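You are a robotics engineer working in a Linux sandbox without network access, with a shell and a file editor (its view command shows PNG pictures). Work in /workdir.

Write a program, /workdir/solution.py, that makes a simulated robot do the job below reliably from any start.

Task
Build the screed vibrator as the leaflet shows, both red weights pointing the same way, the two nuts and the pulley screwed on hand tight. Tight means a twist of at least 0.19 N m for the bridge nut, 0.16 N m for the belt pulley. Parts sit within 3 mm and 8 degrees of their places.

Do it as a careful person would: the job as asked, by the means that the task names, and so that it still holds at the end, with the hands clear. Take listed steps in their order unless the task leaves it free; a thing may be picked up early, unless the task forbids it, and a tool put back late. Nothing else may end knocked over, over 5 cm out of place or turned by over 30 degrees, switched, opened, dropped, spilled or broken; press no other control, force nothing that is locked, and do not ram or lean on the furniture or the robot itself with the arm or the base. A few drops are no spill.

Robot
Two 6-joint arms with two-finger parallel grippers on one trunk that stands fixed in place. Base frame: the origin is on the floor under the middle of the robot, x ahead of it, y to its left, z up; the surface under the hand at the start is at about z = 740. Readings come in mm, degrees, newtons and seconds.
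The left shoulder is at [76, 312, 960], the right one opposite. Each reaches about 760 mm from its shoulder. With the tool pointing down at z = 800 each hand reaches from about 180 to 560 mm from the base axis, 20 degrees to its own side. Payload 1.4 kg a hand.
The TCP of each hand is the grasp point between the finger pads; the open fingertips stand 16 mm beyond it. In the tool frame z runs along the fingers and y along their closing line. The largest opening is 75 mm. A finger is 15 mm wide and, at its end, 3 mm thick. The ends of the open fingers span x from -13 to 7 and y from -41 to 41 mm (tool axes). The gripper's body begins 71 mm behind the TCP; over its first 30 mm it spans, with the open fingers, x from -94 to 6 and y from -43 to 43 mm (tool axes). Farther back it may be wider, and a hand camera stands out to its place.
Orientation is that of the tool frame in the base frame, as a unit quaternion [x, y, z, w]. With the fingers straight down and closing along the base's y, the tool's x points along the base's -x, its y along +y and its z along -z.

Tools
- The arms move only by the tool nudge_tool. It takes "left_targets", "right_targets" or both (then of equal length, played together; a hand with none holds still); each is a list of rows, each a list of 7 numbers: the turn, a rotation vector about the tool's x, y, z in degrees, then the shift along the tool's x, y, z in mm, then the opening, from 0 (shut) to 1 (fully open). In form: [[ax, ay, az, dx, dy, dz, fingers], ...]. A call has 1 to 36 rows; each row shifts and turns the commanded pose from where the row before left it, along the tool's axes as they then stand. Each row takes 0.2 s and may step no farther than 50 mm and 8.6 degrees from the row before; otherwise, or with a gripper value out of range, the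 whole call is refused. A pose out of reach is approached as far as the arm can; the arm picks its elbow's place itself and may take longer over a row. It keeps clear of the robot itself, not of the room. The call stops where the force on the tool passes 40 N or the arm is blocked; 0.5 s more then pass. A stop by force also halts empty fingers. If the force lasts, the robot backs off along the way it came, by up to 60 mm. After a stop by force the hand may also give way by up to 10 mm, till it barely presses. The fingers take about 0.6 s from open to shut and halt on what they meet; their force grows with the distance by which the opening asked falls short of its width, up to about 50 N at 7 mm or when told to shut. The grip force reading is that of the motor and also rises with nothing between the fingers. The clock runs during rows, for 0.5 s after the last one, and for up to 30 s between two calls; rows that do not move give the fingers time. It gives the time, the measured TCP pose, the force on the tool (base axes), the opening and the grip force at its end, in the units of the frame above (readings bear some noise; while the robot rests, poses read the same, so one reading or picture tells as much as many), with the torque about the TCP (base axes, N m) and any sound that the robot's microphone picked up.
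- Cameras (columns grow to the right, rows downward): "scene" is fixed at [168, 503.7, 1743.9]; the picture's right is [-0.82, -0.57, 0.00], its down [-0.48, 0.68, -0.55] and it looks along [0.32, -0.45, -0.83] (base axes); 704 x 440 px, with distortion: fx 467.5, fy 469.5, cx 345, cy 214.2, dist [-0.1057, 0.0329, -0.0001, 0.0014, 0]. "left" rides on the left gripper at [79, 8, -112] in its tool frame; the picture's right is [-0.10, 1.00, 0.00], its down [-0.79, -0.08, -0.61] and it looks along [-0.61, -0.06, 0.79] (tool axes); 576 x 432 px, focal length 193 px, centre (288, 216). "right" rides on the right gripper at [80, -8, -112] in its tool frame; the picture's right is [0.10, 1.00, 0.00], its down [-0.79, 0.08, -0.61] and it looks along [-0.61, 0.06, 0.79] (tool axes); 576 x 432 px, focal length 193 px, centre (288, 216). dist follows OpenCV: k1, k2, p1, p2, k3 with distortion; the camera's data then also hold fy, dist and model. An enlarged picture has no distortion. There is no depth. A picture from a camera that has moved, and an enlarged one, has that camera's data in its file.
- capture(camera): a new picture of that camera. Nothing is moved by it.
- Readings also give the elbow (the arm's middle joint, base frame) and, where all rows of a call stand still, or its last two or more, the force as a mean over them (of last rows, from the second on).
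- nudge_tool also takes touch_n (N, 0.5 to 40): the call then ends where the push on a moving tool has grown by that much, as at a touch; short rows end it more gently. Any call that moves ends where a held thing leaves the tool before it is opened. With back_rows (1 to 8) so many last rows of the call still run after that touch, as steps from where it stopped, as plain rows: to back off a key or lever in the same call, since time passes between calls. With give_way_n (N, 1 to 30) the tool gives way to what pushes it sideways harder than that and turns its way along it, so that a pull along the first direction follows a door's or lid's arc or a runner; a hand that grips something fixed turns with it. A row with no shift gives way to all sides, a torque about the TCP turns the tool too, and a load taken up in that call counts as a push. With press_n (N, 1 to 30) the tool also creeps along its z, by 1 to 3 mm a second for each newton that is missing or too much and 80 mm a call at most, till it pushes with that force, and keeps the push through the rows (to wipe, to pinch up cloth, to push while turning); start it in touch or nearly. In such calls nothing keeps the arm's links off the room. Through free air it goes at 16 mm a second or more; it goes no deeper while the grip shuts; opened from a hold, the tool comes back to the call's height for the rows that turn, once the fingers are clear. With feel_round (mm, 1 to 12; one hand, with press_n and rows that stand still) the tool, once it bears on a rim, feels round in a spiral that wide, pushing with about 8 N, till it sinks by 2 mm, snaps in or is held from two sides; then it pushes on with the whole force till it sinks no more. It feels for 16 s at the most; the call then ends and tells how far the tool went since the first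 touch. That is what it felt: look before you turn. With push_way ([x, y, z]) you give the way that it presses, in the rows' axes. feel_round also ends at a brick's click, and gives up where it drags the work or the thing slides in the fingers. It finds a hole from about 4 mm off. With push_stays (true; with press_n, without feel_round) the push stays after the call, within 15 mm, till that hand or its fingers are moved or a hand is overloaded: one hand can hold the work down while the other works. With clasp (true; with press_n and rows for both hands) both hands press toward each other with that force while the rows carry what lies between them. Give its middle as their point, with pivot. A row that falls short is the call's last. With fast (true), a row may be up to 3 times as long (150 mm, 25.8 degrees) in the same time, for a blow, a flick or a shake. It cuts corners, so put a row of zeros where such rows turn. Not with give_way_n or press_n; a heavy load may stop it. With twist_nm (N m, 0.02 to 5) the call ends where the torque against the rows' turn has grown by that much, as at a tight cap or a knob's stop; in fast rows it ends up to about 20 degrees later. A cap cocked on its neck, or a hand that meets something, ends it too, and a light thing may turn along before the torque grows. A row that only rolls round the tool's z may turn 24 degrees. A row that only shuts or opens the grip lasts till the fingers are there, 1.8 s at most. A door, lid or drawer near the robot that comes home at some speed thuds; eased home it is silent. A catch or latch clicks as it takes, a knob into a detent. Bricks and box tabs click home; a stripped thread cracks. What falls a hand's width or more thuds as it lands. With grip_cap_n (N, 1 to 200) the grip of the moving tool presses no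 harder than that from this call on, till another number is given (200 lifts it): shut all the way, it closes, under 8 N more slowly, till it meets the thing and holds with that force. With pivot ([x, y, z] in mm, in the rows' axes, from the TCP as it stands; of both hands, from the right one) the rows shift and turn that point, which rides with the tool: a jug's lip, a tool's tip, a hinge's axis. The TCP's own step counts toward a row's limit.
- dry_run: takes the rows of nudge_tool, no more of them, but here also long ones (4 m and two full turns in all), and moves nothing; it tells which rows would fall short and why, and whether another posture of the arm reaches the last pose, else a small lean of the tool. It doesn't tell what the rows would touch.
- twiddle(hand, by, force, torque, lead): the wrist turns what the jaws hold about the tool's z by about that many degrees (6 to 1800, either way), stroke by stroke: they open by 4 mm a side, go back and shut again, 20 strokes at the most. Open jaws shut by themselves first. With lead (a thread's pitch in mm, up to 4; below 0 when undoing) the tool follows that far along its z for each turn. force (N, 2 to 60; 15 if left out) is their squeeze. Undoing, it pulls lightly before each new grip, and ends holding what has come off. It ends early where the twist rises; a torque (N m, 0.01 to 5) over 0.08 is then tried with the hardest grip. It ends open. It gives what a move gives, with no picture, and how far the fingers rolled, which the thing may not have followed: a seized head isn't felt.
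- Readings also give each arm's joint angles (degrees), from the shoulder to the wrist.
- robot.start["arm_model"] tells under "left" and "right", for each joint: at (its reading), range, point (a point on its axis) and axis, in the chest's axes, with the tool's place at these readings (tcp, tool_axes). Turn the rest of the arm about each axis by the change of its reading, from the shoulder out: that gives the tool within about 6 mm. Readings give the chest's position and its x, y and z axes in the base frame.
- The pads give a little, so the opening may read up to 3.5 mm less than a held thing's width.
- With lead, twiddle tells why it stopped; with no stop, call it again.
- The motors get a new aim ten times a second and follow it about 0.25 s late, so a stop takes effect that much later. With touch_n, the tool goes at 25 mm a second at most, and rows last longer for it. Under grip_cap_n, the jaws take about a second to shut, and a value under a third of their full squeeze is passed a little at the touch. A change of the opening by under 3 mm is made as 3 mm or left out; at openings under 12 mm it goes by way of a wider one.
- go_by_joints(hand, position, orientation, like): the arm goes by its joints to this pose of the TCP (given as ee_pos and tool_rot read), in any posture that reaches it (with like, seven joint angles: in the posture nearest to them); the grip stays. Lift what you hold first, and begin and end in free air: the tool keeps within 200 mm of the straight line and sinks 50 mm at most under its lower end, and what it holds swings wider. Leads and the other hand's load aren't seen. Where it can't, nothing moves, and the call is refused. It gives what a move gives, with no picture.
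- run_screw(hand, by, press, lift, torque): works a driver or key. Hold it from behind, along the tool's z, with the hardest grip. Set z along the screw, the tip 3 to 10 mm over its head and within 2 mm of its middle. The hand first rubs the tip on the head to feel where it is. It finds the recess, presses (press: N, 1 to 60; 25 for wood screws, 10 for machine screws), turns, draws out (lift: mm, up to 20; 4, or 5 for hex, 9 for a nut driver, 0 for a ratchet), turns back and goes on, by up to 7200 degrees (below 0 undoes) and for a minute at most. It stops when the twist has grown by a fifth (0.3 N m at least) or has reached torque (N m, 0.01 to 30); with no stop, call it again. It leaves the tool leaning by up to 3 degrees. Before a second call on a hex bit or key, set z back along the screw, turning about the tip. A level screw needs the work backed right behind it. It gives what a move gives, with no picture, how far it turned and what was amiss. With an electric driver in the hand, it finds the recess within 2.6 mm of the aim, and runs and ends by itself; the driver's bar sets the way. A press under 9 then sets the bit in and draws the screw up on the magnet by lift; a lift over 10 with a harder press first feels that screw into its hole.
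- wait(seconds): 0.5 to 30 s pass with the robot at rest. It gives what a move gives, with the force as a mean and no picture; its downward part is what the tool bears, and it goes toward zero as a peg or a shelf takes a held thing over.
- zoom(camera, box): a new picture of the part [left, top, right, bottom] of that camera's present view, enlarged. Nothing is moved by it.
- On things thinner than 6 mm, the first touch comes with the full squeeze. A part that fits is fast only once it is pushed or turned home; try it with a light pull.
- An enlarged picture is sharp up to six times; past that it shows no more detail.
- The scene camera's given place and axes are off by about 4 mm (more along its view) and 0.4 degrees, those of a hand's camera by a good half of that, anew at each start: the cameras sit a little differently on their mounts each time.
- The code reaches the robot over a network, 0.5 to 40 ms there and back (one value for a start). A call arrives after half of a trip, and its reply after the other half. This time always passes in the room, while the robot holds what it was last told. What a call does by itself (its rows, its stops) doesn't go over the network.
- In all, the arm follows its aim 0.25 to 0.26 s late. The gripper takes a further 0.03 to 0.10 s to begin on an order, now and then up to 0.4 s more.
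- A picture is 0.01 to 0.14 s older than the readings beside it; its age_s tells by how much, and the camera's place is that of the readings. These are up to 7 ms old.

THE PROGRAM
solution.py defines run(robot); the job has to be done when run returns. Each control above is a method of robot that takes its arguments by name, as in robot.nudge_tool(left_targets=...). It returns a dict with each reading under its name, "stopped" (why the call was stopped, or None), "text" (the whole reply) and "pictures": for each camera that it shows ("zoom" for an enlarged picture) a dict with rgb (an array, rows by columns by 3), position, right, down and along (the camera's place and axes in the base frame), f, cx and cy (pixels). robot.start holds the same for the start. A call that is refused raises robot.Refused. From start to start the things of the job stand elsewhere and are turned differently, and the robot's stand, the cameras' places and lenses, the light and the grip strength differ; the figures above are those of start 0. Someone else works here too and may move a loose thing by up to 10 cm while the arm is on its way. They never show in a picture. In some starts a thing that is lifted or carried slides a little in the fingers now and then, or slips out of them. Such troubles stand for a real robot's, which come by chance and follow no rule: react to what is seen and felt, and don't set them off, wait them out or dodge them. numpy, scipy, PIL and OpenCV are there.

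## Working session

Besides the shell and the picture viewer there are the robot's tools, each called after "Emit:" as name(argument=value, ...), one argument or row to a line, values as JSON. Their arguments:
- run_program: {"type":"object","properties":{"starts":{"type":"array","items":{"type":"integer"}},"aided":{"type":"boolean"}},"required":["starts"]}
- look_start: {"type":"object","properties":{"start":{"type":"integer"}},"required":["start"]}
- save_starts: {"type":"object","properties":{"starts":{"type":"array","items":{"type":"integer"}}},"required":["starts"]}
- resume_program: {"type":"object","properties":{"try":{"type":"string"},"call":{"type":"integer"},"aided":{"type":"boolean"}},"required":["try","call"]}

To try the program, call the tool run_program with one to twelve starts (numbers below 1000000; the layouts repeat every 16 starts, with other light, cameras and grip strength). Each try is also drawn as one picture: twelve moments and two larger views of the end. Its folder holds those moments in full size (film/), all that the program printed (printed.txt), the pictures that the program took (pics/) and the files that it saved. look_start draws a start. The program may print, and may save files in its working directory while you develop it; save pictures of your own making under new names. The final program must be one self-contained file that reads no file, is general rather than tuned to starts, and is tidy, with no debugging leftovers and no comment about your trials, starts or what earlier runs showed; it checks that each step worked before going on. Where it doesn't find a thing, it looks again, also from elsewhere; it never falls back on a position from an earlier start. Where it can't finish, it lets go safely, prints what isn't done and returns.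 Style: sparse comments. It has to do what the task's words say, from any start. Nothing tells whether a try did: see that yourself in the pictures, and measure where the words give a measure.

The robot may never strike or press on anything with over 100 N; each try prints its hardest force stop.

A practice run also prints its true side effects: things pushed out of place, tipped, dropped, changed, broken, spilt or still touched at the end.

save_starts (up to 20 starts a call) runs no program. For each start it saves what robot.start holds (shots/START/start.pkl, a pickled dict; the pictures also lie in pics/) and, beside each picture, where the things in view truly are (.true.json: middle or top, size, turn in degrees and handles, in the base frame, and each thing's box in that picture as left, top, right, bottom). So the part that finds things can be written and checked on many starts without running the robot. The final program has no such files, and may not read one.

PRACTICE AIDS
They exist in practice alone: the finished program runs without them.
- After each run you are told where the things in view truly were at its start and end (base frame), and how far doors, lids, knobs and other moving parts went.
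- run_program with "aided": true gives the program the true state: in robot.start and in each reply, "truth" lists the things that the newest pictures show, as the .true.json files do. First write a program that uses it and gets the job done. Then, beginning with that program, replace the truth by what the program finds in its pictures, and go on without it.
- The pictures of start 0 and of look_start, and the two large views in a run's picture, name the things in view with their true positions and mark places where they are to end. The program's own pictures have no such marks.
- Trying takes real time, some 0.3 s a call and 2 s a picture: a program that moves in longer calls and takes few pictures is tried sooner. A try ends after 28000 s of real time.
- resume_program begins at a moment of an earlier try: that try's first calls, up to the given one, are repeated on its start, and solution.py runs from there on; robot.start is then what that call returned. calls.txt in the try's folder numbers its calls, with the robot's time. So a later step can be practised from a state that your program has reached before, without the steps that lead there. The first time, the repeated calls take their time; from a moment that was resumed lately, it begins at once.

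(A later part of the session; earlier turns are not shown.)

```bash
cd /workdir; awk '/^class Worker/,/^# ======== development/' runs/045_start0/solution.py; cat dev/x.py; cat dev/m5.py
```

```text
class Worker:
    def __init__(self, bench):
        self.bench = bench

    def sight(self, hand, part, radius):
        """Looks at a loose part and updates its pose; tells whether it was there."""
        kind, bench = part.kind, self.bench
        view = hand.look(part.middle(), max(kind.radius, kind.height / 2) + radius + 3)
        camera = hand.camera(view)
        wide = radius > 8
        turns = (0,) if not kind.period else range(0, kind.period, 6) if wide else (-4, 0, 4)
        others = bench.screens(view, [part])
        fit = view.locate(kind, inv(camera) @ part.pose, radius, (0.7, 0.7, 6, 9, 9, 4), turns,
                          (-4, 0, 4) if wide else (0,), max(0.6, kind.radius / 60), others)
        log("sight", kind.name, fit.quality, fit.seen, (camera @ fit.pose)[:3, 3] - part.pose[:3, 3], lean_of(camera @ fit.pose))  #DBG
        keep("sight", view, kind.shape, fit.pose, others)  #DBG
        if fit.quality < 0.5 or fit.seen < 0.35:
            return False
        if not kind.period:
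            fit.pose = fit.pose @ spin(bearing_of(part.pose[:, 0]) - bearing_of((camera @ fit.pose)[:, 0]))
        else:
            fit.pose = fit.pose @ spin(kind.period * round(wrap(bearing_of(part.pose[:, 0]) - bearing_of((camera @ fit.pose)[:, 0])) / kind.period))
        part.pose = upright(camera @ fit.pose)
        self.sighting = (hand, view.joints, fit.pose, False)
        return True

    def inspect(self, hand):
        """Measures how the held part sits in the fingers."""
        part, kind = hand.held, hand.held.kind
        if abs(hand.opening - kind.width + 1.5) > 4:
            raise Slipped(f"the {kind.name} is not in the fingers")
        view = hand.look(apply(hand.pose() @ part.in_hand, (*kind.middle, kind.height / 2)), max(kind.radius, kind.height / 2) + 7)
        view.blockers.pop()
        guess = inv(hand.eye) @ part.in_hand
        fit = view.refine(kind.shape, guess, (3, 3, 3, 3, 3, 3), (9, 7, 5, 4, 3, 2, 1.5, 1, 1))
        if fit.quality < 0.7:
            wider = view.locate(kind, guess, 7, (5, 5, 5, 4, 4, 4), lifts=(-3, 0, 3), cell=0.5, count=4)
            fit = max(fit, wider, key=lambda f: f.quality)
        keep("held", view, kind.shape, fit.pose)  #DBG
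        moved = inv(guess) @ fit.pose
        log("held", kind.name, fit.quality, fit.seen, moved[:3, 3], rotvec(moved), hand.opening)  #DBG
        if fit.quality < 0.45:
            raise Slipped(f"the {kind.name} sits askew in the fingers")
        part.in_hand = hand.eye @ fit.pose

    def take(self, part, plan):
        hand, kind, bench = plan.hand, part.kind, self.bench
        hand.fix = np.eye(4)
        hand.jaws = min(kind.width + 2 * plan.gap, FULL_OPENING)
        bench.travel(hand, hand.joints_for(shift(z=HOVER) @ part.pose @ plan.grip))
        if not self.sight(hand, part, 25):
            return False
        bench.sightings.append(self.sighting)
        for rise, within in ((HOVER, 2.5), (max(kind.height - kind.tip, 8) + 7 if kind is not SHAFT else 25, 1.2)):
            hand.settle(shift(z=rise) @ part.pose @ plan.grip, within)
        if not self.sight(hand, part, 6):
            return False
        goal = part.pose @ plan.grip
        hand.settle(shift(z=rise) @ goal, 1.5)
        hand.settle(shift(z=3) @ goal, 2.5, 2, 6)
        hand.settle(goal, 1.0, 4)
        log("grip error", *hand.error(goal))  #DBG
        part.in_hand = inv(hand.pose()) @ part.pose
        part.in_hand[1, 3] = inv(plan.grip)[1, 3]
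        hand.set_jaws(0)
        hand.held, part.state = part, "held"
        hand.slide(shift(z=HOVER - 10), 8, rest=1)
        self.inspect(hand)
        return True

    def orient(self, hand):
        """Corrects the hand's pose by a picture of the base."""
        bench = self.bench
        view = hand.look(bench.base.pose[:3, 3] + 45 * UP, 105)
        others, guess = bench.screens(view, [bench.base]), inv(hand.camera(view)) @ bench.base.pose
        fit = view.refine(BASE.shape, guess, (2, 2, 2, 6, 6, 6), (5, 4, 3, 2, 1.5, 1, 1), others)
        if fit.quality < 0.65:
            fit = max(fit, view.locate(BASE, guess, 15, (2, 2, 2, 6, 6, 6), (-2, 0, 2), (-5, 0, 5), 1.5, others), key=lambda f: f.quality)
        keep("orient", view, BASE.shape, fit.pose, others)  #DBG
        log("orient", fit.quality, fit.seen, (inv(guess) @ fit.pose)[:3, 3], rotvec(inv(guess) @ fit.pose))  #DBG
        if fit.quality < 0.45:
            raise Trouble("the base plate is not recognised")
        hand.fix = bench.base.pose @ inv(hand.model(view.joints) @ hand.eye @ fit.pose)

    def offset(self, hand, goal):
        """Where the held part is, in the axes of its goal: shift and turn."""
        E = inv(goal) @ hand.pose() @ hand.held.in_hand
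        return E[:3, 3], rotvec(E)

    def aim(self, hand, goal, within, tries=7, rise=14):
        """Brings the held part to rest at the goal, by pictures."""
        self.orient(hand)
        for attempt in range(tries):
            T = hand.pose() @ hand.held.in_hand
            miss, turn = goal[:3, 3] - T[:3, 3], rotvec(goal @ inv(T))
            gain = 1.0 if attempt < 2 or norm(miss[:2]) > 2 else 0.6
            turn *= gain * (attempt < 2 or norm(turn) > 0.8)
            if hand.swoop(hand.corrected(shift(*(T[:3, 3] + gain * miss)) @ frame(rot(turn)) @ shift(*-T[:3, 3])), rise):
                raise Trouble("the arm was stopped")
            self.orient(hand)
            miss, turn = self.offset(hand, goal)
            log("aim", miss, turn)  #DBG
            if norm(miss[:2]) < within and abs(miss[2]) < 2.5 and norm(turn) < 1.3:
                return True
        return False

# ======== development only ========
NAMES={v:k for k,v in KINDS.items()}
def fetch(b,w,part,goals,rises,hover,fin0=None):
    for _ in range(6):
        t0=time.time(); P=Planner(b,part); fin=fin0 or P.finishes(goals,rises); plan=P.from_pose(part.pose,fin); direct=plan is not None
        if not direct: plan=P.detour(P.starts(part.pose),fin); log('detour',plan.goal[:3,3],bearing_of(plan.goal[:,0]),time.time()-t0)
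        h=plan.hand
        log('plan',plan.hand.name,plan.score,plan.gap,180-lean_of(plan.grip),bearing_of(-(plan.goal@plan.grip)[:,0]))
        try:
            assert w.take(part,plan)
            if not direct:
                b.travel(h,h.joints_for(shift(z=30)@plan.goal@inv(part.in_hand))); h.settle(shift(z=8)@plan.goal@inv(part.in_hand),1.5,3); down(h,12)
                part.pose=upright(h.pose()@part.in_hand); part.pose[2,3]=b.level; h.held=None; part.state='loose'; h.set_jaws(part.kind.width+14); h.slide(shift(z=55)); continue
            b.travel(h,h.joints_for(shift(z=hover)@plan.goal@inv(part.in_hand)))
            w.inspect(h); return plan
        except Slipped as e:
            log('SLIP',e); T=upright(h.pose()@part.in_hand); part.state='loose'; h.held=None
            h.set_jaws(part.kind.width+14); h.slide(shift(z=60)); h.zoom(0,0,576)
            d=b.base.pose[:3,3]-(520,50,740)
            t=min((t for t in b.robot.truth if t['name']==NAMES[part.kind]),key=lambda t:norm(np.array(t['centre'])[:2]-T[:2,3]+d[:2])); print(t)
            part.pose=shift(*d)@from_truth(t).pose
def show(w,h,goal,tag):
    w.orient(h); e=w.offset(h,goal); print(tag,e[0].round(1),e[1].round(1),tr(w.bench.robot,NAMES[h.held.kind]))
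def down(h,d,step=3): h.play(between(h.command,shift(z=-d)@h.command,step,4))
def push(h,F,n=4):
    qa=inverse(h.side,h.command); qb=inverse(h.side,h.reading)+h.lean(h.held.in_hand[:3,3],np.array([0,0,-F]))
    return h.drive([qa+(qb-qa)*min(1,k/n) for k in range(1,n+3)])
def letgo(w,h,up=40):
    part=h.held; push(h,0.5); part.pose=h.pose()@part.in_hand; h.held=None; part.state='fitted'
    h.set_jaws(part.kind.width+12); h.slide(shift(z=up),8); w.orient(h); w.sight(h,part,7)
    print('left at',(inv(w.bench.base.pose)@part.pose)[:3,3],bearing_of((inv(w.bench.base.pose)@part.pose)[:,0]),tr(w.bench.robot,NAMES[part.kind]))
def begin(robot):
    b=Bench(robot); b.get_bearings(); robot.capture(camera='scene'); truth=robot.truth
    seed(b,truth); blk=[t for t in truth if t['name']=='shaft block']
    if blk:
        d=(b.base.pose@shift(80,200))[:3,3]-np.r_[blk[0]['centre'][:2],740]
        for p in b.parts: p.pose=shift(*d)@p.pose
    return b
def thread_on(b,w,part,goals,top,within=1):
    rise=top+5-(goals[0][2,3]-b.level)
    plan=fetch(b,w,part,goals,tuple(np.linspace(0,rise+14,5)),rise+22); h=plan.hand; goal=plan.goal
    w.aim(h,shift(z=rise)@goal,within); show(w,h,goal,'hover')
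    down(h,rise+4); show(w,h,goal,'down')
    for F in (3,3,6):
        z=w.offset(h,goal)[0][2]
        if z<1: break
        push(h,F); show(w,h,goal,F)
        z2=w.offset(h,goal)[0][2]
        if 2<z2<z-3: push(h,.5); down(h,z2+2); show(w,h,goal,'down')
    w.inspect(h)
    letgo(w,h,40)
def sight_shaft(w,hand):
    b=w.bench; shaft=[p for p in b.parts if p.kind is SHAFT][0]
    stand=b.base.pose@shift(z=SEAT_FLOOR+.2)@spin(bearing_of((inv(b.base.pose)@shaft.pose)[:,0]))
    view=hand.look(apply(stand,(0,0,85)),32); into=inv(hand.camera(view)); others=b.screens(view,[shaft])
    poses=[into@stand@shift(z=6)@frame(rot(v))@shift(z=-6) for v in disc(6,1.5)]
    t=time.time()
    fit=view.find(SHAFT.shape[3:],poses,disc(1.5,.5)@(into@stand)[:3,:3].T,.4,(2,2,3,.5,.5,.5),others)
    keep('shaft',view,SHAFT.shape[3:],fit.pose,others)
    E=inv(stand)@inv(into)@fit.pose; log('shaft',fit.quality,fit.seen,E[:3,3],rotvec(E),apply(E,(0,0,95)),time.time()-t,tr(b.robot,'vibrator shaft'))
    shaft.pose=inv(into)@fit.pose
    return shaft.pose
def along(h,v,step=3): return h.play(between(h.command,shift(*v)@h.command,step,4))
TIPS=np.array([FINGER_FRONT-.7,0,14.6])
def pushp(h,F,point=TIPS,n=4,way=-UP):
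    qa=inverse(h.side,h.command); qb=inverse(h.side,h.reading)+h.lean(point,F*way)
    return h.drive([qa+(qb-qa)*min(1,k/n) for k in range(1,n+3)])
def tips_to(w,h,R,p,within=.8,rise=12):
    goal=frame(R,p-R@TIPS)
    for i in range(6):
        w.orient(h); miss,turn=h.error(goal,TIPS); log('tips',miss,turn)
        if norm(miss[:2])<within and abs(miss[2])<2 and i: return
        t=apply(h.pose(),TIPS); h.swoop(h.corrected(shift(*(t+miss*(1 if i<2 else .7)))@frame(rot(turn*(i<2)))@shift(*-t)),rise)
def about(p,a,dz=0): return shift(*p)@frame(rz(a),(0,0,dz))@shift(*np.negative(p))
def turn(h,p,angle,dz,step=8,rest=1,**o):
    here=h.pose(); lead=inverse(h.side,h.command)-inverse(h.side,h.reading); n=int(np.ceil(abs(angle)/step))
    qs=[h.joints_for(about(p,angle*i/n,dz*i/n)@here)+lead for i in range(1,n+1)]
    return h.drive(qs+qs[-1:]*rest,**o)
def heading(h): return bearing_of(h.pose()[:,1])-90
NAMES={v:k for k,v in KINDS.items()}
def fetch(b,w,part,goals,rises,hover,fin0=None):
    for _ in range(6):
        t0=time.time(); P=Planner(b,part); fin=fin0 or P.finishes(goals,rises); plan=P.from_pose(part.pose,fin); direct=plan is not None
        if not direct: plan=P.detour(P.starts(part.pose),fin); log('detour',plan.goal[:3,3],bearing_of(plan.goal[:,0]),time.time()-t0)
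        h=plan.hand
        log('plan',plan.hand.name,plan.score,plan.gap,180-lean_of(plan.grip),bearing_of(-(plan.goal@plan.grip)[:,0]))
        try:
            assert w.take(part,plan)
            if not direct:
                b.travel(h,h.joints_for(shift(z=30)@plan.goal@inv(part.in_hand))); h.settle(shift(z=8)@plan.goal@inv(part.in_hand),1.5,3); down(h,12)
                part.pose=upright(h.pose()@part.in_hand); part.pose[2,3]=b.level; h.held=None; part.state='loose'; h.set_jaws(part.kind.width+14); h.slide(shift(z=55)); continue
            b.travel(h,h.joints_for(shift(z=hover)@plan.goal@inv(part.in_hand)))
            w.inspect(h); return plan
        except Slipped as e:
            log('SLIP',e); T=upright(h.pose()@part.in_hand); part.state='loose'; h.held=None
            h.set_jaws(part.kind.width+14); h.slide(shift(z=60)); h.zoom(0,0,576)
            d=b.base.pose[:3,3]-(520,50,740)
            t=min((t for t in b.robot.truth if t['name']==NAMES[part.kind]),key=lambda t:norm(np.array(t['centre'])[:2]-T[:2,3]+d[:2])); print(t)
            part.pose=shift(*d)@from_truth(t).pose
def show(w,h,goal,tag):
    w.orient(h); e=w.offset(h,goal); print(tag,e[0].round(1),e[1].round(1),tr(w.bench.robot,NAMES[h.held.kind]))
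def down(h,d,step=3): h.play(between(h.command,shift(z=-d)@h.command,step,4))
def push(h,F,n=4):
    qa=inverse(h.side,h.command); qb=inverse(h.side,h.reading)+h.lean(h.held.in_hand[:3,3],np.array([0,0,-F]))
    return h.drive([qa+(qb-qa)*min(1,k/n) for k in range(1,n+3)])
def letgo(w,h,up=40):
    part=h.held; push(h,0.5); part.pose=h.pose()@part.in_hand; h.held=None; part.state='fitted'
    h.set_jaws(part.kind.width+12); h.slide(shift(z=up),8); w.orient(h); w.sight(h,part,7)
    print('left at',(inv(w.bench.base.pose)@part.pose)[:3,3],bearing_of((inv(w.bench.base.pose)@part.pose)[:,0]),tr(w.bench.robot,NAMES[part.kind]))
def begin(robot):
    b=Bench(robot); b.get_bearings(); robot.capture(camera='scene'); truth=robot.truth
    seed(b,truth); blk=[t for t in truth if t['name']=='shaft block']
    if blk:
        d=(b.base.pose@shift(80,200))[:3,3]-np.r_[blk[0]['centre'][:2],740]
        for p in b.parts: p.pose=shift(*d)@p.pose
    return b
def thread_on(b,w,part,goals,top,within=1):
    rise=top+5-(goals[0][2,3]-b.level)
    plan=fetch(b,w,part,goals,tuple(np.linspace(0,rise+14,5)),rise+22); h=plan.hand; goal=plan.goal
    w.aim(h,shift(z=rise)@goal,within); show(w,h,goal,'hover')
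    down(h,rise+4); show(w,h,goal,'down')
    for F in (3,3,6):
        z=w.offset(h,goal)[0][2]
        if z<1: break
        push(h,F); show(w,h,goal,F)
        z2=w.offset(h,goal)[0][2]
        if 2<z2<z-3: push(h,.5); down(h,z2+2); show(w,h,goal,'down')
    w.inspect(h)
    letgo(w,h,40)
def sight_shaft(w,hand):
    b=w.bench; shaft=[p for p in b.parts if p.kind is SHAFT][0]
    stand=b.base.pose@shift(z=SEAT_FLOOR+.2)@spin(bearing_of((inv(b.base.pose)@shaft.pose)[:,0]))
    view=hand.look(apply(stand,(0,0,85)),32); into=inv(hand.camera(view)); others=b.screens(view,[shaft])
    poses=[into@stand@shift(z=6)@frame(rot(v))@shift(z=-6) for v in disc(6,1.5)]
    t=time.time()
    fit=view.find(SHAFT.shape[3:],poses,disc(1.5,.5)@(into@stand)[:3,:3].T,.4,(2,2,3,.5,.5,.5),others)
    keep('shaft',view,SHAFT.shape[3:],fit.pose,others)
    E=inv(stand)@inv(into)@fit.pose; log('shaft',fit.quality,fit.seen,E[:3,3],rotvec(E),apply(E,(0,0,95)),time.time()-t,tr(b.robot,'vibrator shaft'))
    shaft.pose=inv(into)@fit.pose
    return shaft.pose
def along(h,v,step=3): return h.play(between(h.command,shift(*v)@h.command,step,4))
TIPS=np.array([FINGER_FRONT-.7,0,14.6])
def pushp(h,F,point=TIPS,n=4,way=-UP):
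    qa=inverse(h.side,h.command); qb=inverse(h.side,h.reading)+h.lean(point,F*way)
    return h.drive([qa+(qb-qa)*min(1,k/n) for k in range(1,n+3)])
def tips_to(w,h,R,p,within=.8,rise=12):
    goal=frame(R,p-R@TIPS)
    for i in range(6):
        w.orient(h); miss,turn=h.error(goal,TIPS); log('tips',miss,turn)
        if norm(miss[:2])<within and abs(miss[2])<2 and i: return
        t=apply(h.pose(),TIPS); h.swoop(h.corrected(shift(*(t+miss*(1 if i<2 else .7)))@frame(rot(turn*(i<2)))@shift(*-t)),rise)
def about(p,a,dz=0): return shift(*p)@frame(rz(a),(0,0,dz))@shift(*np.negative(p))
def turn(h,p,angle,dz,step=8,rest=1,**o):
    here=h.pose(); lead=inverse(h.side,h.command)-inverse(h.side,h.reading); n=int(np.ceil(abs(angle)/step))
    qs=[h.joints_for(about(p,angle*i/n,dz*i/n)@here)+lead for i in range(1,n+1)]
    return h.drive(qs+qs[-1:]*rest,**o)
def heading(h): return bearing_of(h.pose()[:,1])-90
def run(robot):
    robot=Rec(robot); QUIET.update(['cal','base','yellow','fingers','orient','grip error','sight','aim','held'])
    def rel():
        robot.capture(camera='scene'); a=tr(robot,'belt pulley'); s=tr(robot,'vibrator shaft') or tr(robot,'eccentric weight'); print('  rel',wrap(a[4]-s[4]),a,s)
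    try:
        b=restore(robot,'/workdir/runs/040_start0/s23.pkl'); w=Worker(b); B=b.base.pose
        h=b.hands[0]; p=apply(B,(0,0,110)); rel()
        h.set_jaws(75); turn(h,p,120,3); goal=frame(None,apply(B,(0,0,110)))@grip_on(PULLEY,30,29,2); w.orient(h); h.settle(goal,1.2,2); h.set_jaws(0)
        for F,S in ((0,0),(3,8),(3,15),(15,15),(20,22)):
            side=h.pose()[:3,1]; f=-F*UP+S*side
            pushp(h,1,PAD,way=f)
            for k in range(3):
                y0=heading(h); r=turn(h,p,-7,0,rest=3)
                tq=h.torque+np.cross(h.pose()[:3,3]-p,h.force)/1000
                print(F,S,round(heading(h)-y0,1),h.force,h.torque[2],round(tq[2],2),round(h.opening,1))
            rel()
        pushp(h,0,PAD)
    finally: savelog()
```

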